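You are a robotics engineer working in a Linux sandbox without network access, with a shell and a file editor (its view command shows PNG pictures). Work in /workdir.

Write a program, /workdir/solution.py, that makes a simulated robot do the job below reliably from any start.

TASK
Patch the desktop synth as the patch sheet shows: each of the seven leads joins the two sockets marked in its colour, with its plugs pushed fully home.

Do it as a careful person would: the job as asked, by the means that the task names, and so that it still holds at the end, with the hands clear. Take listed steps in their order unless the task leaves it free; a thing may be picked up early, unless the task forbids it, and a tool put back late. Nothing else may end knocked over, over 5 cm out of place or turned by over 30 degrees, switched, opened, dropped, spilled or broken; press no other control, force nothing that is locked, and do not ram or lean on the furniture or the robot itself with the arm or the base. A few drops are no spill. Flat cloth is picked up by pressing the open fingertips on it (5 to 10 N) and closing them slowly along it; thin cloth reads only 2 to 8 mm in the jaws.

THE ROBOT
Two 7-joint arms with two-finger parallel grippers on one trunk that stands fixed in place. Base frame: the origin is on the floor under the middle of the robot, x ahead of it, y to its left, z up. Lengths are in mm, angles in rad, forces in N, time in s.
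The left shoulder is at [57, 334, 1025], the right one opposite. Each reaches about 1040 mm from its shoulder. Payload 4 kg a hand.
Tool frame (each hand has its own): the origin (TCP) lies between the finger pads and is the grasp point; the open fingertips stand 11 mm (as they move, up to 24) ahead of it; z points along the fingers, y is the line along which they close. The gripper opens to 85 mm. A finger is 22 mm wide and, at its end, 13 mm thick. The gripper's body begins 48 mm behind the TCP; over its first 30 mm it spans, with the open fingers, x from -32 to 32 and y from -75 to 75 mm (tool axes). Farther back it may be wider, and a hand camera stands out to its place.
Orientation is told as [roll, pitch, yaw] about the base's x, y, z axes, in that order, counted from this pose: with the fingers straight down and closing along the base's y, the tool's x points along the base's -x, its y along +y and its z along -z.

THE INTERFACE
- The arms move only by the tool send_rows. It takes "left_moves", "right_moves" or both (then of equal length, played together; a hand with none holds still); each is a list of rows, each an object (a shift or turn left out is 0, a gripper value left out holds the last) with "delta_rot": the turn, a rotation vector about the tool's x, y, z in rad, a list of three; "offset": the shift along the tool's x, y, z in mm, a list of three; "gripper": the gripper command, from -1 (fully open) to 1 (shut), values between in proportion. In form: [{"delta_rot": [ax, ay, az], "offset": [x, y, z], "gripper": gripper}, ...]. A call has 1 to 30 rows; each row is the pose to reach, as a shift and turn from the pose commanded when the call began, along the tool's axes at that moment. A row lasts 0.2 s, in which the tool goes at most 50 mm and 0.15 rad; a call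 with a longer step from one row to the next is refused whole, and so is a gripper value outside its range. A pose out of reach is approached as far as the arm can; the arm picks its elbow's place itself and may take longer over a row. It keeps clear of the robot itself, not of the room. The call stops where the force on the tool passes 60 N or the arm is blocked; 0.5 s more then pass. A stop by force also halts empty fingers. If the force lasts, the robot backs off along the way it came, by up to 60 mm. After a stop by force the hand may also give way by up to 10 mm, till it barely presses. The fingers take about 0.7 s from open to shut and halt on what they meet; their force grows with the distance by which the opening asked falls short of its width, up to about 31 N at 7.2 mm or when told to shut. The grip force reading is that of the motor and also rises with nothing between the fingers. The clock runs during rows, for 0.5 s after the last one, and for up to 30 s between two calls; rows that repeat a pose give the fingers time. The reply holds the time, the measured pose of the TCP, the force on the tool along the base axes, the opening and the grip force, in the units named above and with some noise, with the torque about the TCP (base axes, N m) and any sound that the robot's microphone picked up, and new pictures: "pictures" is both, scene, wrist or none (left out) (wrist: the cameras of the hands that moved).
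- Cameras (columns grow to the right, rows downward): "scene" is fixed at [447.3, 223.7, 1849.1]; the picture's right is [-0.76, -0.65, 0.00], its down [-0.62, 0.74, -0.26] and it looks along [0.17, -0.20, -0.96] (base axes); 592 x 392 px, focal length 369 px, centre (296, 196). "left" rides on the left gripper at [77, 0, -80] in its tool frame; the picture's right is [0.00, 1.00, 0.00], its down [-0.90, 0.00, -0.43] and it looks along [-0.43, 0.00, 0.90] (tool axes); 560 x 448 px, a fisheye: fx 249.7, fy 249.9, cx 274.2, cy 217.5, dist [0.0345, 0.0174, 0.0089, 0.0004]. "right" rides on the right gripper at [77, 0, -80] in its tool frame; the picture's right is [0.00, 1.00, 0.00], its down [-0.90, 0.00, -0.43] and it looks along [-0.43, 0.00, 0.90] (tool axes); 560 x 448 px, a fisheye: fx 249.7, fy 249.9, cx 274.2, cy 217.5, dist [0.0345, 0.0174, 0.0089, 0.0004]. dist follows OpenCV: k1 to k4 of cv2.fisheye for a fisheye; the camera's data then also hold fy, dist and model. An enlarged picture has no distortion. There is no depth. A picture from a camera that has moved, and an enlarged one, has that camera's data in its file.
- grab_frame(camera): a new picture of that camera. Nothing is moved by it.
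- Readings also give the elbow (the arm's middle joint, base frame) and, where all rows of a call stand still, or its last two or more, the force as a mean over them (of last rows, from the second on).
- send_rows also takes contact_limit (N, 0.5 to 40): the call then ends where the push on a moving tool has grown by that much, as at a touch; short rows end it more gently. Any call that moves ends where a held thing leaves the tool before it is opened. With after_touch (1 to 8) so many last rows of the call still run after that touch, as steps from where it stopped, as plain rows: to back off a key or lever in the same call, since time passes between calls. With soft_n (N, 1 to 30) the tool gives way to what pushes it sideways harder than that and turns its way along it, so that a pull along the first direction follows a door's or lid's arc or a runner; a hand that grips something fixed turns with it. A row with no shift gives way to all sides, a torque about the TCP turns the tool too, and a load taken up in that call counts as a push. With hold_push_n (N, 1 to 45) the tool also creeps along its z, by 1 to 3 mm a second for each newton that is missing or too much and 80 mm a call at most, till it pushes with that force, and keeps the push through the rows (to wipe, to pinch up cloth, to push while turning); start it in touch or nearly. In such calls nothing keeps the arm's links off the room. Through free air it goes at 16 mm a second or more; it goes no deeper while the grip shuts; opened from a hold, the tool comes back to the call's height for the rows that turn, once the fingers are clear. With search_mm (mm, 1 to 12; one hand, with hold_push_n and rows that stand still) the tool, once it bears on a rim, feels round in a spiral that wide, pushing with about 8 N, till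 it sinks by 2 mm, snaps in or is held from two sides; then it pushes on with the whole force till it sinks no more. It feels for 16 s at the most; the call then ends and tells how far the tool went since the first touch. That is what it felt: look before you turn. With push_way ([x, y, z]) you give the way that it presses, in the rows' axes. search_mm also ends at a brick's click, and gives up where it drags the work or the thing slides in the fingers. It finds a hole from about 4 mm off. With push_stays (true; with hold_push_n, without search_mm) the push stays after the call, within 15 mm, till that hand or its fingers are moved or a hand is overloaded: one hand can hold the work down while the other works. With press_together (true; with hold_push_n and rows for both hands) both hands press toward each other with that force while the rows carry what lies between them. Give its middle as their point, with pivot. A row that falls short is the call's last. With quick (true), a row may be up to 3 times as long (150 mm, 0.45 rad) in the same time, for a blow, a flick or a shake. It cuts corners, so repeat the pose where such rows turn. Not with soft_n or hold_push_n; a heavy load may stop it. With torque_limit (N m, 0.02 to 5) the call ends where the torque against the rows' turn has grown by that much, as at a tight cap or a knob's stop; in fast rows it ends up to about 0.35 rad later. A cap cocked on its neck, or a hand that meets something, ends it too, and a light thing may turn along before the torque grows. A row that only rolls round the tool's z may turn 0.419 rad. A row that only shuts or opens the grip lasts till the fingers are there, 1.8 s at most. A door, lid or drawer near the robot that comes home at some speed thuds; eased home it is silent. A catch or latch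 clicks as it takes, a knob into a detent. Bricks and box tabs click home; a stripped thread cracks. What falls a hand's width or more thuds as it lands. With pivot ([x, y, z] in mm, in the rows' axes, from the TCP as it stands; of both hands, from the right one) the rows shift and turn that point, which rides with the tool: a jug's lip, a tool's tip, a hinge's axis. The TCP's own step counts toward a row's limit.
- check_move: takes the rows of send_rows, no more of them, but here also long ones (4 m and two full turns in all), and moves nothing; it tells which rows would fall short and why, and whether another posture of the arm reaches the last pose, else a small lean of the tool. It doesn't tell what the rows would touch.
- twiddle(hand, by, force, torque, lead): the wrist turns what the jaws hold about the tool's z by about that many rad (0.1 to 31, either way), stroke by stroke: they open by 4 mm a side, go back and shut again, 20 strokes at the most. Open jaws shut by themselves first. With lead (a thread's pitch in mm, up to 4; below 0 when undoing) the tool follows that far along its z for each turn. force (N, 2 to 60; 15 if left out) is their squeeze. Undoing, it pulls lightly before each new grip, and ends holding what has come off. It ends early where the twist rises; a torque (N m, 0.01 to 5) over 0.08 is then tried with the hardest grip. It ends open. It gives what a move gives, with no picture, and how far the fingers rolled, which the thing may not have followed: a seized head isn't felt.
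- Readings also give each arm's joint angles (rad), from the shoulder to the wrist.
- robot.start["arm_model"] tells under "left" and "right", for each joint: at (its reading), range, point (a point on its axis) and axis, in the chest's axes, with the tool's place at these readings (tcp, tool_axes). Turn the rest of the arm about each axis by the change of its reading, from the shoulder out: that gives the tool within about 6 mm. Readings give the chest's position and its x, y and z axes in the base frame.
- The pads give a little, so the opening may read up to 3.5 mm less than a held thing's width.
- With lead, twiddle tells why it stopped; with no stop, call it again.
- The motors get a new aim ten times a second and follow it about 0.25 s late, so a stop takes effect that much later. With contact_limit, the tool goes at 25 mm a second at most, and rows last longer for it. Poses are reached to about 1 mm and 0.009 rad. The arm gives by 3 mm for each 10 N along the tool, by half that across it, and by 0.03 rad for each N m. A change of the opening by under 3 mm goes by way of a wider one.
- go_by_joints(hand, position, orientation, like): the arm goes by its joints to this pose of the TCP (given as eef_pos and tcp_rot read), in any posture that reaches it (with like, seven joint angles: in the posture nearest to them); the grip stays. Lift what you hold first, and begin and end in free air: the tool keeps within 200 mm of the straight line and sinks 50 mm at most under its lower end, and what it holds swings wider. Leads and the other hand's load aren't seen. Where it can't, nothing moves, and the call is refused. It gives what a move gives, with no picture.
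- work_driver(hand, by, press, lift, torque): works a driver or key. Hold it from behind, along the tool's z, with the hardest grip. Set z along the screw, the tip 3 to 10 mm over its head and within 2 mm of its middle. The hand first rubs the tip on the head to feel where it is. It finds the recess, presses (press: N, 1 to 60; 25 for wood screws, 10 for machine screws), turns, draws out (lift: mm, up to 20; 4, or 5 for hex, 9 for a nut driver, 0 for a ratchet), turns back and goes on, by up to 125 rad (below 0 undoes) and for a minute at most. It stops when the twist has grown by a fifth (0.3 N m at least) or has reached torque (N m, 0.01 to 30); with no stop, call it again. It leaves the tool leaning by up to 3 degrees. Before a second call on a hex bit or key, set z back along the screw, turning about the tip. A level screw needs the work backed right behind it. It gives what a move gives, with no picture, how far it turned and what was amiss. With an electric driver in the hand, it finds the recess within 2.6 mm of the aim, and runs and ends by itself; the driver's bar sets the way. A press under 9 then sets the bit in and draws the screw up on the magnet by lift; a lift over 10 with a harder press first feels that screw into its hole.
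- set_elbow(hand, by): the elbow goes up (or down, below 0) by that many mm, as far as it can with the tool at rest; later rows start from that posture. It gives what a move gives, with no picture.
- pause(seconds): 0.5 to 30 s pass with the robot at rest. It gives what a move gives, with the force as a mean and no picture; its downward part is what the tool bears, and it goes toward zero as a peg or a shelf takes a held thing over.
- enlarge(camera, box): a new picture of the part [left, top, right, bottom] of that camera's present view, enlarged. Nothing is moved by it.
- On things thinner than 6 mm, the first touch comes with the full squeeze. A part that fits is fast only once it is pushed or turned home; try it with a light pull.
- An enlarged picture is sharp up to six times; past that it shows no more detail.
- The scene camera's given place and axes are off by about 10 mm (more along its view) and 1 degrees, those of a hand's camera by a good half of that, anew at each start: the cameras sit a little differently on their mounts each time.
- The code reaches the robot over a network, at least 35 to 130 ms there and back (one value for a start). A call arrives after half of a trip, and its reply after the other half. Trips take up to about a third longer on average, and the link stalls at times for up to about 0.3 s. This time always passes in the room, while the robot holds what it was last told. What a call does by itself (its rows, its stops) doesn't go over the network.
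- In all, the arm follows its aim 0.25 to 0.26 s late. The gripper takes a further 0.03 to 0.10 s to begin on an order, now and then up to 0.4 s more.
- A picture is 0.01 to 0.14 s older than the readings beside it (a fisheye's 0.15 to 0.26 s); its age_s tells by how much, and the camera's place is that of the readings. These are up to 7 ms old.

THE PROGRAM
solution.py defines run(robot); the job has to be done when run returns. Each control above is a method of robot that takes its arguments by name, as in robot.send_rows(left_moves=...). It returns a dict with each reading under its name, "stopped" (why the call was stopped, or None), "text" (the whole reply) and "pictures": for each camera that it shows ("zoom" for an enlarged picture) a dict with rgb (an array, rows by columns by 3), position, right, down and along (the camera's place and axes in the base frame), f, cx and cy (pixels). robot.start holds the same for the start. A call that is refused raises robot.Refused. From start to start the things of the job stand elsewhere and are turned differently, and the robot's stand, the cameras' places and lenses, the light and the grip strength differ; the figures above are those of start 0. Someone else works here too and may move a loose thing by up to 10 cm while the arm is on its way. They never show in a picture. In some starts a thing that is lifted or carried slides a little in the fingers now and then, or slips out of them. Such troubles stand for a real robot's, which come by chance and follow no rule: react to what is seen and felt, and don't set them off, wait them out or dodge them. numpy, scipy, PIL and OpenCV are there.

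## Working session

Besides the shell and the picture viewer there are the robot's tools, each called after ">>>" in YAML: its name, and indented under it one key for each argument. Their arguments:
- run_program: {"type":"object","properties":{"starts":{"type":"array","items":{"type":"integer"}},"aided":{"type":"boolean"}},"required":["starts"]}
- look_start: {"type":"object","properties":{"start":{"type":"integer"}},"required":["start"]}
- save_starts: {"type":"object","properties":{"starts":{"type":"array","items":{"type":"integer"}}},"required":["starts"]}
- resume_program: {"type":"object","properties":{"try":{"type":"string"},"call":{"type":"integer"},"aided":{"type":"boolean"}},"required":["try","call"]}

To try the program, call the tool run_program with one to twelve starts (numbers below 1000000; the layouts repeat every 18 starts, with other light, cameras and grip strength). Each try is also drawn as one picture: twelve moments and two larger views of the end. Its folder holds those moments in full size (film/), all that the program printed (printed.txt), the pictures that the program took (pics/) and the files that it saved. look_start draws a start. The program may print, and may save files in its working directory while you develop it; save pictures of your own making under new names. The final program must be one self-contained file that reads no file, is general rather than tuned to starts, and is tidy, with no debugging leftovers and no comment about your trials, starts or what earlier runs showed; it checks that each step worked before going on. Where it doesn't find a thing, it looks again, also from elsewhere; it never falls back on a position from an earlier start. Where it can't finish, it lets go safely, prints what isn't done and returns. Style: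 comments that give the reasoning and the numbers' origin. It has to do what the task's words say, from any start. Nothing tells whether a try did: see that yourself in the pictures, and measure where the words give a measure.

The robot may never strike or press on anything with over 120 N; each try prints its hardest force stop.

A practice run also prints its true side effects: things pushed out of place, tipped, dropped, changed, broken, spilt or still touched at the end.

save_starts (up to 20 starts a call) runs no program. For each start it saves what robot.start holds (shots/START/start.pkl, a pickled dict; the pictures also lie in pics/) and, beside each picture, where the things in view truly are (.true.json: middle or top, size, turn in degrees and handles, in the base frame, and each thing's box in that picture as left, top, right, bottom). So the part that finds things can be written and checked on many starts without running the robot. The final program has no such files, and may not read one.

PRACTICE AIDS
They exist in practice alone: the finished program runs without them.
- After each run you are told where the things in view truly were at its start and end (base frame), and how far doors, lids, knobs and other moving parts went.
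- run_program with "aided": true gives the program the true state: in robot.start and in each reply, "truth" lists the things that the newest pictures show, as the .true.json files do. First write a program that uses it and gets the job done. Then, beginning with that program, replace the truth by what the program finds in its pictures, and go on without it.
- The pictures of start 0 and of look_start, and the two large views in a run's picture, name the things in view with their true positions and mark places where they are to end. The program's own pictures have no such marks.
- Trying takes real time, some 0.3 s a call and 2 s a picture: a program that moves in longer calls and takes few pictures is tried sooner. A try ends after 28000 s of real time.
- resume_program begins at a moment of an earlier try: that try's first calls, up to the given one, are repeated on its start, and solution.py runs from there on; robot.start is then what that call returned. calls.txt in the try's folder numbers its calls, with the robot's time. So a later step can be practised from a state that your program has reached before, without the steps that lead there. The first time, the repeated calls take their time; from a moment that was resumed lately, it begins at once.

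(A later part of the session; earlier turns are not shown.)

```bash
cd /workdir; cat dev/p1_base.py dev/p2_arm.py dev/p5_move.py
```

```text
import itertools

import cv2
import numpy as np
from scipy import ndimage
from scipy.optimize import least_squares
from scipy.spatial.transform import Rotation

HANDS = ("left", "right")
OTHER = {"left": "right", "right": "left"}
SIDE = {"left": 1.0, "right": -1.0}
UP = np.array([0.0, 0.0, 1.0])
TOOL_ZERO = np.diag([-1.0, 1.0, -1.0])     # tool axes at roll = pitch = yaw = 0

# Sizes of the things, in mm, measured in close-up pictures.
PITCH, ROW_GAP = 40.0, 46.0                # grid of the sockets
PANEL_HEIGHT = 55.0                        # socket rings above the desk
SYNTH_BOX = (-55.0, 112.0, 182.0, 0.0)     # front, back, half width and top, from the grid's middle
SHEET_BOX = (118.0, 400.0, 260.0, 280.0)   # the space behind the synth in which the sheet stands
DESK_GUESS = 740.0                         # desk height; only a seed, the panel is measured


class Trouble(Exception):
    """A step did not work; the message says what was seen or felt."""


# --------------------------------------------------------------------------- geometry

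def unit(v):
    v = np.asarray(v, float)
    return v / (np.linalg.norm(v, axis=-1, keepdims=True) + 1e-12)


def turn(rotvec):
    return Rotation.from_rotvec(np.asarray(rotvec, float)).as_matrix()


def rotvec(R):
    return Rotation.from_matrix(R).as_rotvec()


def level(angle):
    """Horizontal unit vector with this heading."""
    return np.array([np.cos(angle), np.sin(angle), 0.0])


def tool_axes(lean, heading, roll=0.0):
    """Fingers leaning from straight down toward `heading` (degrees), camera on the near side."""
    lean, heading, roll = np.radians([lean, heading, roll])
    return turn(heading * UP) @ turn([0, -lean, 0]) @ TOOL_ZERO @ turn(roll * UP)


def swing(a, b):
    """Smallest rotation that takes direction a to direction b."""
    axis = np.cross(a, b)
    return turn(unit(axis) * np.arctan2(np.linalg.norm(axis), np.dot(a, b)))


def corners(centre, *half):
    return np.asarray(centre, float) + np.array(list(itertools.product((-1, 1), repeat=3))) * half


def socket_grid(pose, scale=1.0):
    """The 16 sockets for a synth pose (x, y, z, yaw): 1 to 8 (back row), then A to H."""
    local = [[(0.5 - row) * ROW_GAP, (3.5 - col) * PITCH, 0.0] for row in (0, 1) for col in range(8)]
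    return scale * np.array(local) @ turn(pose[3] * UP).T + pose[:3]


# --------------------------------------------------------------------------- arm model

# Balls (x, y, z, radius; tool frame) that cover the hand behind the fingertips:
# knuckles, gripper body, cameras and wrist.
HAND_BALLS = np.array([
    [0, 30, -20, 18], [0, -30, -20, 18], [0, 46, -55, 22], [0, -46, -55, 22],
    [0, 0, -78, 38], [0, 0, -118, 44], [0, 0, -160, 46], [0, 0, -205, 46], [0, 0, -255, 48],
    [77, 0, -88, 24], [56, 26, -150, 24], [56, -26, -150, 24]], float)
ARM_RADII = np.array([62.0, 50, 48, 48, 50, 66, 52, 52, 52])     # wrist ... elbow ... upper arm
RADII = np.r_[HAND_BALLS[:, 3], ARM_RADII]


def about(axis, angles):
    """Rotation matrices about a coordinate axis."""
    i, j = (axis + 1) % 3, (axis + 2) % 3
    R = np.tile(np.eye(3), (len(angles), 1, 1))
    R[:, i, i] = R[:, j, j] = np.cos(angles)
    R[:, j, i], R[:, i, j] = np.sin(angles), -np.sin(angles)
    return R


def zyz(R):
    return (np.arctan2(R[..., 1, 2], R[..., 0, 2]), np.arccos(np.clip(R[..., 2, 2], -1, 1)),
            np.arctan2(R[..., 2, 1], -R[..., 2, 0]))


class Arm:
    """The arm as a ball-hinge-ball chain. That is within 20 mm of the real one, which is
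    enough to choose a posture and to keep the links off the room."""

    def __init__(self, model, chest):
        points, axes = np.array(model["point"]), unit(model["axis"])
        R, upright = np.eye(3), []
        for axis, reading in zip(axes, model["at"]):     # undo the readings: the arm stands upright
            upright.append(R @ axis)
            R = R @ turn(-reading * axis)
        self.signs = np.sign([a[2 - i % 2] for i, a in enumerate(upright)])
        self.mount = Rotation.from_matrix(R @ np.array(model["tool_axes"]).T).as_matrix()
        self.limits = np.array(model["range"])
        self.shoulder = points[1] + chest
        self.upper = np.linalg.norm(points[3] - points[1])
        self.fore = np.linalg.norm(points[5] - points[3])
        self.hand = np.linalg.norm(model["tcp"] - points[5])

    def forward(self, q):
        """Elbow, wrist, TCP and tool axes for rows of joint angles."""
        t = (np.atleast_2d(q) * self.signs).T
        R = about(2, t[0]) @ about(1, t[1]) @ about(2, t[2])
        elbow = self.shoulder + self.upper * R[..., 2]
        R = R @ about(1, t[3])
        wrist = elbow + self.fore * R[..., 2]
        R = R @ about(2, t[4]) @ about(1, t[5]) @ about(2, t[6])
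        return elbow, wrist, wrist + self.hand * R[..., 2], R @ self.mount

    def balls(self, q):
        elbow, wrist, p, R = self.forward(q)
        links = [wrist + (elbow - wrist) * k for k in np.linspace(0, 1, 6)]
        links += [elbow + (self.shoulder - elbow) * k for k in (0.2, 0.4, 0.6)]
        hand = p[:, None] + HAND_BALLS[:, :3] @ R.transpose(0, 2, 1)
        return np.concatenate([hand, np.stack(links, 1)], 1)

    def postures(self, p, R):
        """Joint angles that reach a pose, one row for each swivel of the raised elbow."""
        reach = p - self.hand * R[:, 2] - self.shoulder
        d = np.linalg.norm(reach)
        if not 300 < d < self.upper + self.fore - 6:
            return np.zeros((0, 7))
        n = reach / d
        ahead = (d * d + self.upper ** 2 - self.fore ** 2) / (2 * d)
        high = unit(UP - n * n[2])
        swivel = np.radians(np.arange(-80, 81, 5.0))[:, None]
        out = np.cos(swivel) * high + np.sin(swivel) * np.cross(n, high)
        upper = unit(ahead * n + np.sqrt(self.upper ** 2 - ahead ** 2) * out)
        fore = unit(reach - self.upper * upper)
        hinge = unit(np.cross(upper, fore))
        first = np.stack([np.cross(hinge, upper), hinge, upper], -1)
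        bend = np.arccos(np.clip(np.sum(upper * fore, 1), -1, 1))
        rest = (first @ about(1, bend)).transpose(0, 2, 1) @ R @ self.mount.T
        q = np.column_stack([*zyz(first), bend, *zyz(rest)]) * self.signs
        flipped = q * [1, 1, 1, 1, 1, -1, 1] - np.pi * np.sign(q) * [0, 0, 0, 0, 1, 0, 1]
        q = np.concatenate([q, flipped])                 # the wrist can be bent either way
        return q[self.slack(q).min(1) > 0.1]

    def track(self, q, p, R):
        """The postures on a straight move to a pose, for rows of starting postures. The robot
        spends the least joint motion on such a move, so its elbow drifts."""
        _, _, p0, R0 = self.forward(q)
        shift, spin = p - p0, rotvec(R @ R0.transpose(0, 2, 1))
        count = int(3 + np.linalg.norm(shift[0]) / 15 + np.linalg.norm(spin[0]) / 0.1)
        nudges, path = np.vstack([np.zeros(7), 1e-4 * np.eye(7)]), []
        for k in np.arange(1, count + 1) / count:
            _, _, ps, Rs = self.forward((q[:, None] + nudges).reshape(-1, 7))
            E = np.repeat(turn(k * spin) @ R0, 8, 0) @ Rs.transpose(0, 2, 1)
            miss = np.hstack([(np.repeat(p0 + k * shift, 8, 0) - ps) / 1000,
                              (E - E.transpose(0, 2, 1))[:, [2, 0, 1], [1, 2, 0]] / 2]).reshape(-1, 8, 6)
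            J = (miss[:, :1] - miss[:, 1:]) / 1e-4
            q = q + (J @ np.linalg.solve(J.transpose(0, 2, 1) @ J + 1e-5 * np.eye(6), miss[:, 0, :, None]))[..., 0]
            path.append(q)

    def slack(self, q):
        return np.minimum(q - self.limits[:, 0], self.limits[:, 1] - q)

    def strain(self, q):
        """Grows near joint ends, near stretched or lined-up joints, with a twisted upper arm
        and with the wrist bent backward."""
        slack = self.slack(q)
        return (np.sum(2 * np.maximum(0, 0.5 - slack) ** 2 + 30 * np.maximum(0, 0.1 - slack), 1)
                + 4 * np.maximum(0, 0.55 - abs(q[:, 5])) ** 2 + 6 * np.maximum(0, 0.45 - abs(q[:, 1])) ** 2
                + 0.08 * q[:, 2] ** 2 + 0.03 * q[:, 4] ** 2 + 1.5 * (q[:, 5] < 0))


class Room:
    """What the arms have to keep clear of. The first values are cautious stand-ins that
    the survey replaces."""

    def __init__(self):
        self.desk = DESK_GUESS
        self.front = 480.0                 # x of the desk's near edge
        self.walls = [-440.0, 900.0]       # y of the desk's right and left end
        self.synth = None                  # x, y, z, yaw of the socket grid

    def to_synth(self, P):
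        return (P - self.synth[:3]) @ turn(self.synth[3] * UP)

    def box_distance(self, P, box):
        front, back, half, top = box
        x, y, z = np.moveaxis(self.to_synth(P), -1, 0)
        gaps = np.stack([np.maximum(front - x, x - back), abs(y) - half, z - top])
        return np.linalg.norm(np.maximum(gaps, 0), axis=0) + np.minimum(gaps.max(0), 0)

    def distance(self, P):
        x, y, z = np.moveaxis(P, -1, 0)
        gaps = [np.hypot(np.maximum(self.front - x, 0), np.maximum(z - self.desk, 0)),
                y - self.walls[0], self.walls[1] - y]
        if self.synth is not None:
            gaps += [self.box_distance(P, SYNTH_BOX), self.box_distance(P, SHEET_BOX)]
        return np.min(gaps, axis=0)


# --------------------------------------------------------------------------- moving

UNFIT = 100.0                              # the cost of a posture that touches something
# Ways round a cable, as (share of the straight way, shift from there); the first is no detour.
DETOURS = ((0, [0, 0, 0]), (0, [0, 0, 25]), (0.4, [0, 25, 15]), (0.4, [0, -25, 15]))


def grip_command(opening):
    return float(np.clip(1 - 2 * opening / 85.0, -1, 1))


class Body:
    """The robot's two arms and cameras, addressed by poses in the base frame."""

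    def __init__(self, robot):
        self.robot = robot
        self.state = dict(robot.start)
        chest = np.array(robot.start["chest position"])
        self.arms = {h: Arm(robot.start["arm_model"][h], chest) for h in HANDS}
        self.mounts = {h: Mount() for h in HANDS}
        self.lenses = {h: robot.start["pictures"][h] for h in HANDS}
        self.poses = {}
        self.room = Room()
        self.note(robot.start)

    def note(self, reply):
        self.state.update(reply)
        for h in HANDS:
            if h + "_eef_pos" in reply:
                R = Rotation.from_euler("xyz", reply[h + "_tcp_rot"]).as_matrix() @ TOOL_ZERO
                self.poses[h] = np.array(reply[h + "_eef_pos"], float), R
        return reply

    def joints(self, h):
        return np.array(self.state[h + "_joint angles"])

    def opening(self, h):
        return self.state[h + "_width"]

    def force(self, h):
        return np.array(self.state[h + "_wrist_force"])

    def wait(self, seconds):
        self.note(self.robot.pause(seconds=seconds))

    # ---- pictures

    def frame(self, h):
        return View(self.robot.grab_frame(camera=h)["pictures"][h], self.mounts[h])

    def look(self, h, points):
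        """An enlarged picture from this hand that covers the points."""
        p, R = self.poses[h]
        axes = R @ CAMERA_AXES
        lens = dict(self.lenses[h], position=p + R @ CAMERA_AT,
                    right=axes[:, 0], down=axes[:, 1], along=axes[:, 2])
        uv, size = View(lens, self.mounts[h]).project(points), np.array(lens["rgb"].shape[1::-1])
        low = np.clip(uv.min(0) - 3, 0, size - 40)
        high = np.clip(uv.max(0) + 3, low + 40, size)
        reply = self.robot.enlarge(camera=h, box=[int(k) for k in (*low, *high)])
        view = View(reply["pictures"]["zoom"], self.mounts[h])
        self.poses[h] = view.tool_pose()   # later and finer than the reading after the move
        return view

    # ---- postures

    def clearance(self, h, q, other=None, hand_gap=0):
        """For rows of joint angles: the least gap to the room and to the other arm."""
        balls = self.arms[h].balls(q)
        other = self.joints(OTHER[h]) if other is None else other
        gaps = self.room.distance(balls) - RADII
        gaps[:, :len(HAND_BALLS)] -= hand_gap
        gaps = gaps.min(1)
        if len(other):
            others = self.arms[OTHER[h]].balls(other)[0]
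            apart = np.linalg.norm(balls[:, :, None] - others, axis=-1) - RADII[:, None] - RADII
            gaps = np.minimum(gaps, apart.min((1, 2)) - 15)
        return gaps

    def burden(self, h, q, other=None, hand_gap=0):
        """How bad rows of joint angles are: strained, near the room or the other arm, or in them."""
        gap = self.clearance(h, q, other, hand_gap)
        links = self.arms[h].balls(q)[:, len(HAND_BALLS) + 1:]
        arm_gap = (self.room.distance(links) - ARM_RADII[1:]).min(1)
        return (self.arms[h].strain(q) + np.maximum(0, 1 - gap / 30) ** 2
                + 2 * np.maximum(0, 1 - arm_gap / 80) ** 2 + UNFIT * (gap < 0))

    def posture(self, h, p, R, near=None, other=None, stay=0.03, any_roll=False):
        """(cost, joint angles) of the best posture for a pose; the cost is UNFIT or more if none is clear.
        `other`: the other arm's joints to keep clear of; () leaves that arm out."""
        q = self.arms[h].postures(np.asarray(p, float), R)
        # With the camera toward the robot the wrist is rolled half a turn, one way or the other. Each
        # hand keeps to the way that lets it turn inward, so that it never unwinds with a lead in it.
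        q = q[(q[:, 4] + q[:, 6] < 1) | any_roll]
        if not len(q):
            return 2 * UNFIT, None
        near = self.joints(h) if near is None else near
        cost = self.burden(h, q, other) + stay * np.sum((q - near) ** 2, 1)
        return cost.min(), q[cost.argmin()]

    def heading(self, h, p, inward):
        """A heading (degrees) that many degrees inward of the line from the shoulder to p."""
        reach = np.asarray(p) - self.arms[h].shoulder
        return np.degrees(np.arctan2(reach[1], reach[0])) - SIDE[h] * inward

    def path_gap(self, h, a, b):
        """Clearance on the way between two postures, not counting what the ends lack already."""
        q = a + np.linspace(0, 1, 25)[:, None] * (b - a)
        gap = self.clearance(h, q)
        tcp = self.arms[h].forward(q)[2]
        line = tcp[0] + np.linspace(0, 1, 25)[:, None] * (tcp[-1] - tcp[0])
        stray = np.linalg.norm(tcp - line, axis=1).max() - 150
        sag = min(tcp[0, 2], tcp[-1, 2]) - 30 - tcp[:, 2].min()
        return min(gap.min() - min(gap[0] - 3, gap[-1] - 3, 15), -stray, -sag)

    def by_joints(self, h, p, R, q, splits=2):
        """A wide swing that is refused in one go is made in parts."""
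        angles = Rotation.from_matrix(R @ TOOL_ZERO).as_euler("xyz")
        try:
            reply = self.robot.go_by_joints(hand=h, position=p.tolist(), orientation=angles.tolist(),
                                            like=q.tolist())
        except self.robot.Refused as refusal:
            if not splits:
                raise Trouble(f"the {h} hand cannot go to {p.round()}: {refusal}")
            halfway = (self.joints(h) + q) / 2
            _, _, (middle,), (axes,) = self.arms[h].forward(halfway)
            self.by_joints(h, middle, axes, halfway, splits - 1)
            return self.by_joints(h, p, R, q, splits - 1)
        if self.note(reply)["stopped"]:
            raise Trouble(reply["stopped"])

    def jump(self, h, p, R, q=None):
        """Go through free air by the joints, by way of a higher pose if the direct way is not clear."""
        p, now = np.asarray(p, float), self.joints(h)
        if q is None:
            cost, q = self.posture(h, p, R)
            if cost >= UNFIT:
                raise Trouble(f"the {h} hand has no clear posture at {p.round()}")
        if self.path_gap(h, now, q) < 0:
            ways = []
            _, _, _, (halfway,) = self.arms[h].forward((now + q) / 2)
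            middle = (self.poses[h][0] + p) / 2
            for shift in itertools.product((0, -80, -160), (0, -80, 80), (0, 60, 140)):
                for axes in (halfway, R, self.poses[h][1]):
                    cost, via = self.posture(h, middle + shift, axes, (now + q) / 2, stay=0.3, any_roll=True)
                    if cost < UNFIT and min(self.path_gap(h, now, via), self.path_gap(h, via, q)) >= 0:
                        ways.append((abs(via - now).max() + abs(q - via).max() + cost, len(ways),
                                     (middle + shift, axes, via)))
            if not ways:
                raise Trouble(f"the {h} hand finds no clear way to {p.round()}")
            self.by_joints(h, *min(ways)[2])
        self.by_joints(h, p, R, q)

    def swivel_for(self, h, *poses):
        """Before straight moves to these poses, set the elbow so that it cannot drift into trouble on the way."""
        arm, now = self.arms[h], self.joints(h)
        here = arm.postures(*self.poses[h])
        here = np.vstack([now, here[abs(here - now).max(1) < 1.6]])
        paths = here[None]
        for p, R in poses:
            paths = np.concatenate([paths, arm.track(paths[-1], np.asarray(p, float), R)])
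        costs = self.burden(h, paths.reshape(-1, 7), ()).reshape(paths.shape[:2])
        costs = costs[1:].max(0) + costs[-1] + self.burden(h, here) + 0.15 * np.sum((here - now) ** 2, 1)
        log('   swivel', h, round(costs[0], 1), round(costs.min(), 1)) if costs[0] > 2 else 0
        for k in np.argsort(costs)[:4]:
            if costs[k] > costs[0] - 1.0:
                break
            between = arm.forward(np.linspace(now, here[k], 9))[2]
            if np.linalg.norm(between - np.linspace(between[0], between[-1], 9), axis=1).max() < 18:
                self.by_joints(h, *self.poses[h], here[k])
                return costs[k]
        return costs[0]

    # ---- straight moves

    def glide(self, goals, speed=120.0, opening=None, **options):
        """Move hands in straight lines to {hand: (p, R)}, easing in and out so that a hanging
        plug swings little. `speed` is the mean speed in mm/s. Returns the last reply."""
        starts, spans, seconds = {}, {}, 0.2
        for h, (p, R) in goals.items():
            starts[h] = p0, R0 = self.poses[h]
            spans[h] = np.asarray(p, float) - p0, rotvec(R @ R0.T)
            seconds = max(seconds, np.linalg.norm(spans[h][0]) / min(speed, 150),
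                          np.linalg.norm(spans[h][1]) / 0.45)
        count = int(np.ceil(seconds / 0.2))
        shares = (1 - np.cos(np.pi * np.arange(1, count + 1) / count)) / 2
        for chunk in np.array_split(shares, int(np.ceil(count / 30))):
            moves = {}
            for h, (shift, spin) in spans.items():
                (p0, R0), (p, R) = starts[h], self.poses[h]
                moves[h + "_moves"] = [{"offset": ((p0 + k * shift - p) @ R).tolist(),
                                        "delta_rot": rotvec(R.T @ turn(k * spin) @ R0).tolist()}
                                       for k in chunk]
                if opening is not None:
                    for row in moves[h + "_moves"]:
                        row["gripper"] = grip_command(opening)
            reply = self.note(self.robot.send_rows(**moves, **options))
            if reply["stopped"]:
                break
        return reply

    def travel(self, goals, **options):
        """A longer straight move through free air, which has to arrive."""
        for h in goals:
            self.swivel_for(h, goals[h])
        stopped = self.glide(goals, **options)["stopped"]
        if stopped:
            raise Trouble(stopped)
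        for h, (p, R) in goals.items():
            if np.linalg.norm(self.poses[h][0] - p) > 20:
                raise Trouble(f"the {h} hand fell short of {np.round(p)}")

    def shift(self, h, p, R=None, **options):
        return self.glide({h: (p, self.poses[h][1] if R is None else R)}, **options)

    def place(self, h, p, R=None, **options):
        """A short move with a correction: the first one may end 2 mm off."""
        for _ in range(2):
            stopped = self.shift(h, p, R, speed=60, **options)["stopped"]
            if stopped:
                raise Trouble(stopped)
            if np.linalg.norm((self.poses[h][0] - p)[:2]) < 1.0:
                break

    def thread(self, goals):
        """A slow move among cables. A pull of 15 N would draw a plug or drag the synth, so at a third of
        that the hands go back the way they came and try a detour; last, more slowly and more firmly."""
        starts = {h: self.poses[h] for h in goals}
        for h in goals:
            self.swivel_for(h, goals[h])
        for (limit, speed), (share, bulge) in itertools.product(((5, 120), (9, 15)), DETOURS):
            vias = {h: (p0 + share * (goals[h][0] - p0) + bulge, R0) for h, (p0, R0) in starts.items()}
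            for leg in ([vias] if any(bulge) else []) + [goals]:
                stopped = self.glide(leg, speed, contact_limit=limit)["stopped"]
                if stopped:
                    break
            else:
                return
            log('SNAG', stopped[:60])
            if "left the tool" in stopped:
                break
            self.glide(starts, speed=40)
        raise Trouble(stopped)

    def grip(self, h, opening):
        self.note(self.robot.send_rows(**{h + "_moves": [{"gripper": grip_command(opening)}]}))
        return self.opening(h)

    def open_wide(self, h):
        if self.opening(h) < 80:
            self.grip(h, 85)
```

```bash
cd /workdir; cat dev/p6_survey.py dev/p9_run.py dev/dbg.py dev/e8.py dev/seg.sh; for s in 130 131 142; do echo == $s; grep -E "^(ORDER|SNAG|TROUBLE|INSPECT|END|SYNTH|PRINT|LOST|LEAD)|pushed|pop|thud" runs/014_start$s/log.txt | cut -c1-170; done
```

```text
# --------------------------------------------------------------------------- the survey

LEVEL_WAYS = [level(angle) for angle in np.radians(np.arange(0, 360, 10))]
ROUGH_SCALES = np.arange(0.92, 1.09, 0.02)     # an uncalibrated camera misjudges the height


class Survey(Body):
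    """Finds the synth, the wall, the sheet and the leads, and calibrates the hand cameras on the sockets."""

    def __init__(self, robot):
        super().__init__(robot)
        self.sightings = []                # pictures of the bare sockets, for the calibration
        self.misfit = 0.0                  # mm by which they disagree after it
        self.patch = {}                    # colour: its two sockets
        self.lying = {}                    # colour: its plugs as last seen on the desk
        self.seated = {}                   # socket: colour of the plug that is home in it

    def among_cables(self, h):
        """The loop of a plugged lead reaches some 110 mm from the tails of its plugs."""
        return any(np.linalg.norm(self.sockets()[k] - RELIEF * UP - self.poses[h][0]) < 120 for k in self.seated)

    def leave(self, h):
        """Draw the fingers back nearly along their own line: whatever cable lies on them slides off."""
        p, R = self.poses[h]
        self.shift(h, p - 35 * R[:, 2] + 8 * UP, contact_limit=7)
        self.thread({h: (p - 135 * R[:, 2] + 20 * UP, R)})

    def rest(self, h):
        """Out of the other hand's way, high over the desk's edge."""
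        if self.among_cables(h):
            self.leave(h)
        y = 0.0 if self.room.synth is None else self.room.synth[1]
        p = np.array([480, max(y / 2 + SIDE[h] * 270, self.room.walls[0] + 190), 1060])
        if np.linalg.norm(self.poses[h][0] - p) > 60:
            self.jump(h, p, tool_axes(20, self.heading(h, p, 30)))

    def sockets(self):
        return socket_grid(self.room.synth)

    def view_from(self, h, target, distance, leans, inward, above=0.15, rolls=(0,)):
        """Bring the camera to the easiest of several places from which it sees `target`."""
        options = []
        for rank, (lean, turned, roll) in enumerate(itertools.product(leans, inward, rolls)):
            R = tool_axes(lean, self.heading(h, target, turned), roll * SIDE[h])
            p = camera_pose(target, distance, R, above)
            cost, q = self.posture(h, p, R)
            options.append((cost + 0.05 * rank, rank, p, R, q))
        for cost, _, p, R, q in sorted(options)[:3]:
            if cost < UNFIT:
                try:
                    self.jump(h, p, R, q)
                    return True
                except Trouble:
                    continue
        return False

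    def find_synth(self):
        """Look along the desk until the grid of sockets is in view."""
        z = self.room.desk + PANEL_HEIGHT
        for h, y, distance in (("right", -60, 400), ("left", 60, 400), ("right", -250, 360), ("left", 300, 360)):
            self.rest(OTHER[h])
            if self.view_from(h, [705, y, z], distance, (15, 25), (15, 25), above=0.3):
                view = self.look(h, corners([705, y, z], 70, 290, 0))
                score, pose, grid = find_sockets(view, z, (560, 900, y - 400, y + 400), ROUGH_SCALES, {})
                rings = ring_pixels(view, grid)
                if score > 0.45 and len(rings) >= 13:
                    self.room.synth, self.sightings = pose, [(view, rings)]
                    return h
        raise Trouble("the synth was not found")

    def sight_sockets(self, h):
        """Add one picture of the sockets to the calibration."""
        synth = self.room.synth
        view = self.look(h, corners(synth[:3], 45, 175, 0))
        # The uncalibrated camera is off by less than half a pitch; search only that near.
        x, y = synth[:2]
        grid = find_sockets(view, synth[2], (x - 60, x + 60, y - 190, y + 190), ROUGH_SCALES, {})[2]
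        grid -= np.round((grid.mean(0)[1] - y) / PITCH) * (grid[0] - grid[1])
        rings = ring_pixels(view, grid)
        if len(rings) < 10:
            return False
        self.sightings.append((view, rings))
        self.room.synth, self.misfit = adjust(self.sightings, synth, list(self.mounts.values()))
        return True

    def calibrate(self, h):
        """Views that differ in lean, heading and roll separate the mount's error from the synth's place."""
        self.rest(OTHER[h])
        seen = 0
        for distance, leans, inward, rolls in (
                (290, (10, 20, 28), (18, 28), (0,)),
                (270, (25, 35), (0, 20), (70, 50)),
                (250, (35, 25), (55, 45), (0,)),
                (230, (38, 30), (20, 30), (0,))):
            if self.view_from(h, self.room.synth[:3], distance, leans, inward, above=0.3, rolls=rolls):
                seen += self.sight_sockets(h)
                if seen == 1:
                    desk = level_grid(540, 900, -400, 600, self.room.desk, 5.0)
                    self.mounts[h].cast = colour_cast(self.frame(h), desk)
        if seen < 2 or self.misfit > 1.2:
            return False
        self.room.desk = self.room.synth[2] - PANEL_HEIGHT
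        return True

    def follow_synth(self, h):
        """The synth stands loose on the desk. Look from where the hand is, and note it if it has moved."""
        x, y, z, _ = self.room.synth
        view = self.look(h, corners([x, y, z + 15], 110, 230, 15))
        score, rough, grid = find_sockets(view, z, (x - 140, x + 140, y - 260, y + 260), [1.0], self.seated)
        free = [k for k in range(16) if k not in self.seated]
        seen = {free[i]: view.on_level(uv, z) for i, uv in ring_pixels(view, grid[free]).items()}

        def misses(change):                # the search is good to 2 mm and 0.01 rad, a ring to 0.5 mm
            grid = socket_grid(rough + change)
            return np.concatenate([change / [2, 2, 0.01, 0.01]] + [(at - grid[k]) / 0.5 for k, at in seen.items()])

        pose = rough + least_squares(misses, np.zeros(4), loss="soft_l1").x
        moved = np.linalg.norm(socket_grid(pose) - self.sockets(), axis=1).max()
        log('  synth check', h, round(float(score), 2), len(seen), P3(pose - self.room.synth), round(moved, 1))
        if score > 0.25 and moved > (3 if len(seen) > 3 else 5):
            log('SYNTH MOVED')
            self.room.synth = pose

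    def find_patch(self):
        """Read the sheet; a finger may hide part of it, so other places are tried too."""
        x, y, z = self.room.synth[:3]
        for h, lean, shift, distance in (("right", 38, 0, 470), ("left", 38, 0, 470), ("right", 50, -70, 450),
                                         ("left", 50, 70, 450), ("right", 30, 70, 500), ("left", 30, -70, 500)):
            middle = np.array([x + 230, y + shift, z + 100])
            self.rest(OTHER[h])
            if self.view_from(h, middle, distance, (lean, lean + 8), (0, 15), above=0.25):
                patch = read_sheet(self.look(h, corners(middle, 30, 270, 120)))
                if patch:
                    return patch
        raise Trouble("the patch sheet could not be read")

    def find_wall(self, view):
        """The desk ends at a wall on the right: where its wood ends."""
        ys = np.arange(self.room.synth[1] - 200, -900, -4.0)
        points = np.stack(np.broadcast_arrays(np.arange(560, 760, 10.0)[:, None], ys, self.room.desk), -1)
        plain = view.sample(colour_map(view, "grey"), points) + ~view.sees(points)
        ends = np.nonzero(ndimage.minimum_filter1d(plain.mean(0), 9, origin=-4) > 0.6)[0]
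        self.room.walls[0] = min(self.room.walls[0], ys[ends[0]] + 5 if len(ends) else ys[-1])
        log('  wall', ys[ends[0]] if len(ends) else None)

    def on_desk(self, places):
        x, y, _ = places.T
        return ((x > self.room.front) & (y > self.room.walls[0] - 10)
                & (self.room.box_distance(places, SYNTH_BOX) > 0) & (self.room.box_distance(places, SHEET_BOX) > -40))

    def plugs_on_desk(self, view, colour):
        origin = view.on_level(view.centre, self.room.desk + BARREL_RADIUS)
        found = find_plugs(view, colour, origin, UP, LEVEL_WAYS, self.on_desk)
        found = [plug for plug in found if plug.score > 0.68][:2]
        if colour == "white":
            found = [white_way_round(view, plug) for plug in found]
        return [plug for plug in found if view.sees(plug.point([TIP + 8, RELIEF - 25])).all()]

    def scan(self, h, x, y, colours):
        """Look down on a part of the desk and note the plugs that lie there."""
        middle = np.array([x, y, self.room.desk])
        self.rest(OTHER[h])
        if not self.view_from(h, middle, 400, (5, 15), (20, 30, 45), above=0.2):
            return
        if h == "right":
            self.find_wall(self.frame(h))
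        view = self.look(h, corners(middle, 170, 190, 0))
        for colour in colours:
            plugs = self.plugs_on_desk(view, colour)
            log('  scan', colour, [(P3(p.at), P3(p.way[:2]), round(float(p.score), 2)) for p in plugs]) if plugs else 0
            if sum(plug.score for plug in plugs) > sum(plug.score for plug in self.lying.get(colour, [])):
                self.lying[colour] = plugs

    def survey(self):
        for _ in range(3):                 # the views disagree if the synth was moved between them
            first = self.find_synth()
            if self.calibrate(first) and self.calibrate(OTHER[first]):
                break
            self.mounts = {h: Mount() for h in HANDS}
        else:
            raise Trouble("the cameras could not be calibrated on the sockets")
        self.patch = self.find_patch()
        y = self.room.synth[1]
        self.scan("right", 640, max(y - 130, -240), COLOURS)      # from here the wall is seen too
        self.scan("right", 670, max(y - 350, self.room.walls[0] + 190), COLOURS)
        self.scan("left", 640, y + 130, COLOURS)
        self.scan("left", 670, y + 380, COLOURS)



def run(robot):
    patcher = Patcher(robot)
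    try:
        patcher.survey()
        patcher.patch_all()
    except (Trouble, robot.Refused) as trouble:
        print(f"Stopped: {trouble}")
    for h in HANDS:
        try:
            patcher.rest(h)
        except (Trouble, robot.Refused) as trouble:
            print(f"The {h} hand did not get to its rest: {trouble}")
    if patcher.open_leads():
        print("Not done: these leads are not patched:", ", ".join(patcher.open_leads()))
    else:
        print("All seven leads are patched.")


# ======================= dev only =======================
import pickle as _pk, time as _tm, traceback as _tb
np.set_printoptions(suppress=True, linewidth=220, precision=1)
_LOG = open('log.txt', 'w')
def log(*a):
    print(*a, file=_LOG); _LOG.flush()
class Spy:
    def __init__(s, robot):
        s.r = robot; s.start = robot.start; s.Refused = robot.Refused; s.n = 0; s.calls = []; s.truth = []
    def __getattr__(s, name):
        f = getattr(s.r, name)
        def call(**kw):
            s.n += 1
            try: r = f(**kw)
            except s.Refused as e:
                log('#%d %s REFUSED %s' % (s.n, name, e)); raise
            if 'truth' in r: s.truth = r['truth']
            s.calls.append((s.n, name, kw, {k: v for k, v in r.items() if k != 'pictures'}))
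            hs = [h for h in HANDS if h + '_moves' in kw or kw.get('hand') == h]
            opt = {k: v for k, v in kw.items() if not k.endswith('_moves') and k not in ('position', 'orientation', 'like', 'hand')}
            line = '#%d %s t=%s %s' % (s.n, name, r.get('time', ''), opt or '')
            for h in hs:
                if h + '_eef_pos' in r:
                    line += ' | %s %s F%s w%s q%s e%s' % (h[0], r[h + '_eef_pos'], r[h + '_wrist_force'], r[h + '_width'], [round(a, 2) for a in r[h + '_joint angles']], [int(a) for a in r[h + '_elbow']])
            known = ('time', 'left', 'right', 'chest')
            extra = [l for l in r.get('text', '').split('\n') if not l.startswith(known) and name not in ('enlarge', 'grab_frame')]
            if name == 'check_move': extra = [r['text']]
            log(line, *extra)
            return r
        return call
def P3(v, n=1): return np.round(np.asarray(v, float), n if np.abs(v).max() > 1.5 else 3).tolist()
def truth(b, colour):
    return ' '.join('T%s/%s' % ([int(k) for k in t['centre']], t.get('tilt')) for t in b.robot.truth if t['name'] == colour + ' synth plug')
class Abort(Exception): pass
_log0 = log; _cnt = [0]
def log(*a):
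    _log0(*a)
    if a and a[0] == 'TROUBLE':
        _cnt[0] += 1
        if _cnt[0] >= MAXT: raise Abort('too many troubles')
MAXT = 10
_run = run; _survey = Patcher.survey; _b = []
def _s(b):
    _b.append(b); _survey(b)
    log('synth', b.room.synth.round(3).tolist(), round(b.misfit, 2), 'wall', b.room.walls[0], b.patch)
    log('mounts', [(m.error.round(2).tolist(), m.cast.round(3).tolist()) for m in b.mounts.values()])
    log('lying', {c: len(p) for c, p in b.lying.items()})
Patcher.survey = _s
def run(robot):
    global print
    spy = Spy(robot); t0 = _tm.time(); say = print
    print = lambda *a, **k: say(*a, **k) if k else _log0('PRINT', *a) if ' lead: ' not in a[0] else 0
    try: _run(spy)
    except Exception: log(_tb.format_exc())
    b = _b[0]
    log('END', b.proud, b.open_leads(), 'REAL', round(_tm.time() - t0), 'sim', b.state['time'])
    spy.enlarge(camera='scene', box=[150, 60, 450, 300])
    _pk.dump(spy.calls, open('calls.pkl', 'wb'))
    say('open', b.open_leads(), 'troubles', _cnt[0], 'sim', b.state['time'])
#!/bin/bash
# seg.sh RUN colour [nth trouble]  : log from LEAD colour to its first TROUBLE/RESULT
awk -v c="$2" -v n="${3:-1}" '$0 ~ "^LEAD "c {f=1} f{print} (f && ($0 ~ "^TROUBLE" || $0 ~ "^RESULT")){k++; if(k>=n)exit}' runs/$1/log.txt | sed 's/ q\[[^]]*\] e\[[^]]*\]//g; s/np.float64//g; s/send_rows/rows/; s/go_by_joints/joints/' | grep -v -E "enlarge|pause|   grasp" | cut -c1-${4:-200}
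== 130
ORDER ('yellow', 'white', 'green', 'blue', 'purple', 'red', 'orange')
LEAD yellow {'left': 1, 'right': 11} t 91.0
SYNTH MOVED
  pushed left yellow [-0.066, -0.111, 0.371] [-6.1, 3.1, 20.1] snap True pitch 38 heading -39
  pushed right yellow [-0.3, 0.7, -1.9] [-5.8, -2.8, 18.8] snap True pitch 40 heading 42
LEAD white {'left': 2, 'right': 12} t 226.3
  pushed left white [0.588, -0.416, 1.158] [-7.3, 3.5, 21.6] snap True pitch 38 heading -37
  pushed right white [-0.094, 0.612, -0.504] [-0.5, 3.2, 2.8] snap True pitch 38 heading 38
LEAD green {'left': 10, 'right': 3} t 362.7
  pushed left green [2.7, -2.3, -0.7] [-8.2, 3.3, 19.7] snap True pitch 38 heading -39
  pushed right green [-1.043, -0.287, 0.276] [-9.2, -3.3, 24.9] snap True pitch 38 heading 48
LEAD blue {'left': 5, 'right': 14} t 499.4
SYNTH MOVED
  pushed left blue [0.182, 0.088, 1.111] [-7.5, 3.5, 16.9] snap True pitch 38 heading -44
  pushed right blue [0.243, 0.673, -1.328] [-4.7, -1.1, 20.8] snap True pitch 38 heading 39
LEAD purple {'left': 13, 'right': 7} t 643.9
SYNTH MOVED
  pushed left purple [0.963, -0.912, 0.084] [-5.8, 3.0, 17.4] snap True pitch 38 heading -46
  pushed right purple [-2.9, -4.0, 1.4] [-0.7, -1.5, 3.8] snap False pitch 38 heading 45
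TROUBLE purple the right jaws closed to 0.0 mm, not on a barrel t 774.3
#356 send_rows t=808.3 {'contact_limit': 40} | l [662.1, -189.8, 888.6] F[0.4, -0.3, 0.4] w13.9 q[0.92, 0.94, 0.51, 1.18, -0.93, 0.56, -2.4] e[274, 60, 1270] heard: pop
LEAD red {'left': 0, 'right': 9} t 1257.4
SYNTH MOVED
  pushed left red [1.233, 0.032, 0.629] [-5.8, 4.1, 19.9] snap True pitch 38 heading -42
  pushed right red [-0.751, -0.036, 1.039] [3.8, 1.7, 3.4] snap True pitch 38 heading 36
LEAD orange {'left': 6, 'right': 15} t 1392.6
  pushed left orange [2.6, -1.6, 5.6] [-1.2, 3.6, 20.2] snap False pitch 38 heading -46
  pushed left orange [0.7, -0.2, 1.8] [-3.9, 4.0, 22.0] snap False pitch 37 heading -46
  pushed right orange [-4.6, -5.8, 2.5] [-0.7, -0.7, 1.9] snap False pitch 38 heading 46
  pushed right orange [0.37, 0.813, -0.716] [-5.4, -1.2, 21.3] snap False pitch 39 heading 46
INSPECT doubts {15} proud set() gone set()
LEAD purple {'left': 13, 'right': 7} t 1600.4
TROUBLE purple the right fingers met something beside the purple plug t 1626.8
TROUBLE purple the right fingers met something beside the purple plug t 1650.6
TROUBLE purple the dangling purple plug moves away from the left hand t 1734.4
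TROUBLE purple the dangling purple plug does not keep still t 1765.4
TROUBLE purple the dangling purple plug does not keep still t 1799.4
TROUBLE purple the dangling purple plug moves away from the left hand t 1842.1
TROUBLE purple the dangling purple plug does not keep still t 1874.7
TROUBLE purple the dangling purple plug moves away from the left hand t 1923.7
TROUBLE purple the dangling purple plug moves away from the left hand t 1964.5
END set() ['purple'] REAL 3603 sim 1964.5
== 131
ORDER ('yellow', 'white', 'green', 'blue', 'purple', 'red', 'orange')
LEAD yellow {'left': 1, 'right': 11} t 87.7
  pushed right yellow [3.5, 0.8, -1.3] [1.9, 0.5, 16.2] snap True pitch 40 heading 40
  pushed left yellow [-1.6, 1.3, -0.3] [-5.8, -0.6, 18.5] snap True pitch 38 heading -41
LEAD white {'left': 2, 'right': 12} t 226.8
  pushed right white [1.6, -1.3, -0.5] [-3.0, -3.4, 19.1] snap True pitch 38 heading 43
  pushed left white [-0.021, -0.134, 0.318] [-4.1, 3.5, 20.4] snap True pitch 38 heading -37
LEAD green {'left': 10, 'right': 3} t 362.2
  pushed right green [3.5, 1.1, 0.1] [0.5, -0.7, 17.8] snap False pitch 38 heading 43
  pushed right green [0.776, 0.168, -1.227] [-2.8, -5.7, 19.8] snap False pitch 37 heading 43
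  pushed left green [-0.463, -0.443, 0.852] [-8.8, 1.9, 21.9] snap True pitch 38 heading -38
LEAD blue {'left': 5, 'right': 14} t 499.7
  pushed left blue [-1.9, 0.7, 0.7] [-7.2, 1.0, 18.8] snap True pitch 38 heading -40
  pushed right blue [1.1, -1.7, 0.0] [-3.0, -5.4, 20.5] snap True pitch 38 heading 44
LEAD purple {'left': 13, 'right': 7} t 631.9
  pushed left purple [-0.4, 0.5, 2.4] [-3.7, -0.2, 22.8] snap True pitch 38 heading -37
  pushed right purple [1.7, -0.3, -0.9] [-4.6, -2.1, 20.5] snap True pitch 38 heading 39
LEAD red {'left': 0, 'right': 9} t 765.1
  pushed right red [3.2, -0.1, -1.3] [-2.0, -3.7, 17.1] snap True pitch 38 heading 40
  pushed left red [-1.289, 0.981, -0.526] [-5.1, 0.1, 19.2] snap True pitch 38 heading -38
LEAD orange {'left': 6, 'right': 15} t 899.5
TROUBLE orange the orange lead was not found t 926.4
TROUBLE orange the orange lead was not found t 961.7
TROUBLE orange the orange lead was not found t 996.6
TROUBLE orange the orange lead was not found t 1031.4
TROUBLE orange the orange lead was not found t 1066.2
TROUBLE orange the orange lead was not found t 1100.7
TROUBLE orange the orange lead was not found t 1135.6
TROUBLE orange the orange lead was not found t 1170.4
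TROUBLE orange the orange lead was not found t 1205.3
INSPECT doubts set() proud set() gone set()
LEAD orange {'left': 6, 'right': 15} t 1216.6
TROUBLE orange the orange lead was not found t 1255.5
END set() ['orange'] REAL 1980 sim 1255.5
== 142
ORDER ('yellow', 'green', 'purple', 'white', 'red', 'orange', 'blue')
LEAD yellow {'left': 1, 'right': 11} t 85.8
  pushed right yellow [0.349, 0.384, -1.173] [-3.5, -2.2, 16.5] snap True pitch 40 heading 43
  pushed left yellow [-2.8, 1.1, 1.1] [-0.4, 0.0, 4.1] snap True pitch 43 heading -37
LEAD green {'left': 10, 'right': 3} t 231.6
SYNTH MOVED
  pushed right green [-0.425, 0.117, -1.378] [-4.7, -4.8, 15.5] snap True pitch 40 heading 46
  pushed left green [2.5, -2.7, -1.6] [-5.1, 1.4, 18.1] snap True pitch 38 heading -41
LEAD purple {'left': 13, 'right': 7} t 370.9
SYNTH MOVED
  pushed left purple [3.5, -2.7, -1.3] [-5.4, 1.3, 17.4] snap True pitch 40 heading -43
  pushed right purple [1.1, 1.9, -2.0] [-5.6, -1.4, 15.8] snap True pitch 38 heading 42
LEAD white {'left': 2, 'right': 12} t 505.1
  pushed right white [-0.2, -0.9, 6.9] [0.0, 1.3, 1.3] snap False pitch 38 heading 40
  pushed right white [1.6, 1.9, 6.4] [-7.5, -5.0, 23.0] snap False pitch 38 heading 40
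  pushed right white [0.8, 1.6, -1.2] [-9.8, -8.4, 30.3] snap False pitch 38 heading 40
  pushed left white [-1.2, 1.4, 13.0] [-3.6, -1.6, 3.8] snap False pitch 38 heading -40
  pushed left white [1.2, -2.0, 9.4] [-3.8, 0.5, 1.8] snap False pitch 38 heading -40
  pushed left white [2.6, -4.5, 4.1] [-2.9, -0.9, 2.0] snap False pitch 38 heading -40
TROUBLE white stopped in row 3 (left hand): the force on the tool changed by as much as was asked; the commanded pose now li t 700.1
TROUBLE white stopped in row 3 (left hand): the force on the tool changed by as much as was asked; the commanded pose now li t 718.5
TROUBLE white stopped in row 3 (left hand): the force on the tool changed by as much as was asked; the commanded pose now li t 737.3
TROUBLE white stopped in row 3 (left hand): the force on the tool changed by as much as was asked; the commanded pose now li t 756.2
TROUBLE white stopped in row 3 (left hand): the force on the tool changed by as much as was asked; the commanded pose now li t 775.0
TROUBLE white stopped in row 3 (left hand): the force on the tool changed by as much as was asked; the commanded pose now li t 793.5
TROUBLE white stopped in row 3 (left hand): the force on the tool changed by as much as was asked; the commanded pose now li t 812.5
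TROUBLE white stopped in row 3 (left hand): the force on the tool changed by as much as was asked; the commanded pose now li t 831.6
TROUBLE white stopped in row 3 (left hand): the force on the tool changed by as much as was asked; the commanded pose now li t 850.2
LEAD red {'left': 0, 'right': 9} t 851.6
  pushed right red [1.5, 1.2, 2.4] [-5.4, -3.3, 17.9] snap False pitch 38 heading 43
  pushed right red [0.2, 0.7, 1.5] [-5.0, -1.7, 23.0] snap False pitch 37 heading 43
SNAG stopped in row 2 (right hand): the force on the tool changed
  pushed left red [1.2, -2.1, -1.3] [0.4, -1.8, 16.0] snap True pitch 38 heading -42
LEAD orange {'left': 6, 'right': 15} t 1001.7
  pushed left orange [-0.3, -1.7, -0.8] [-4.7, 2.0, 17.4] snap True pitch 41 heading -39
  pushed right orange [0.7, 0.9, -1.5] [-1.3, -0.7, 18.0] snap True pitch 38 heading 43
LEAD blue {'left': 5, 'right': 14} t 1144.1
TROUBLE blue the dangling blue plug does not keep still t 1244.4
END {2} ['white', 'blue'] REAL 2271 sim 1244.4
```

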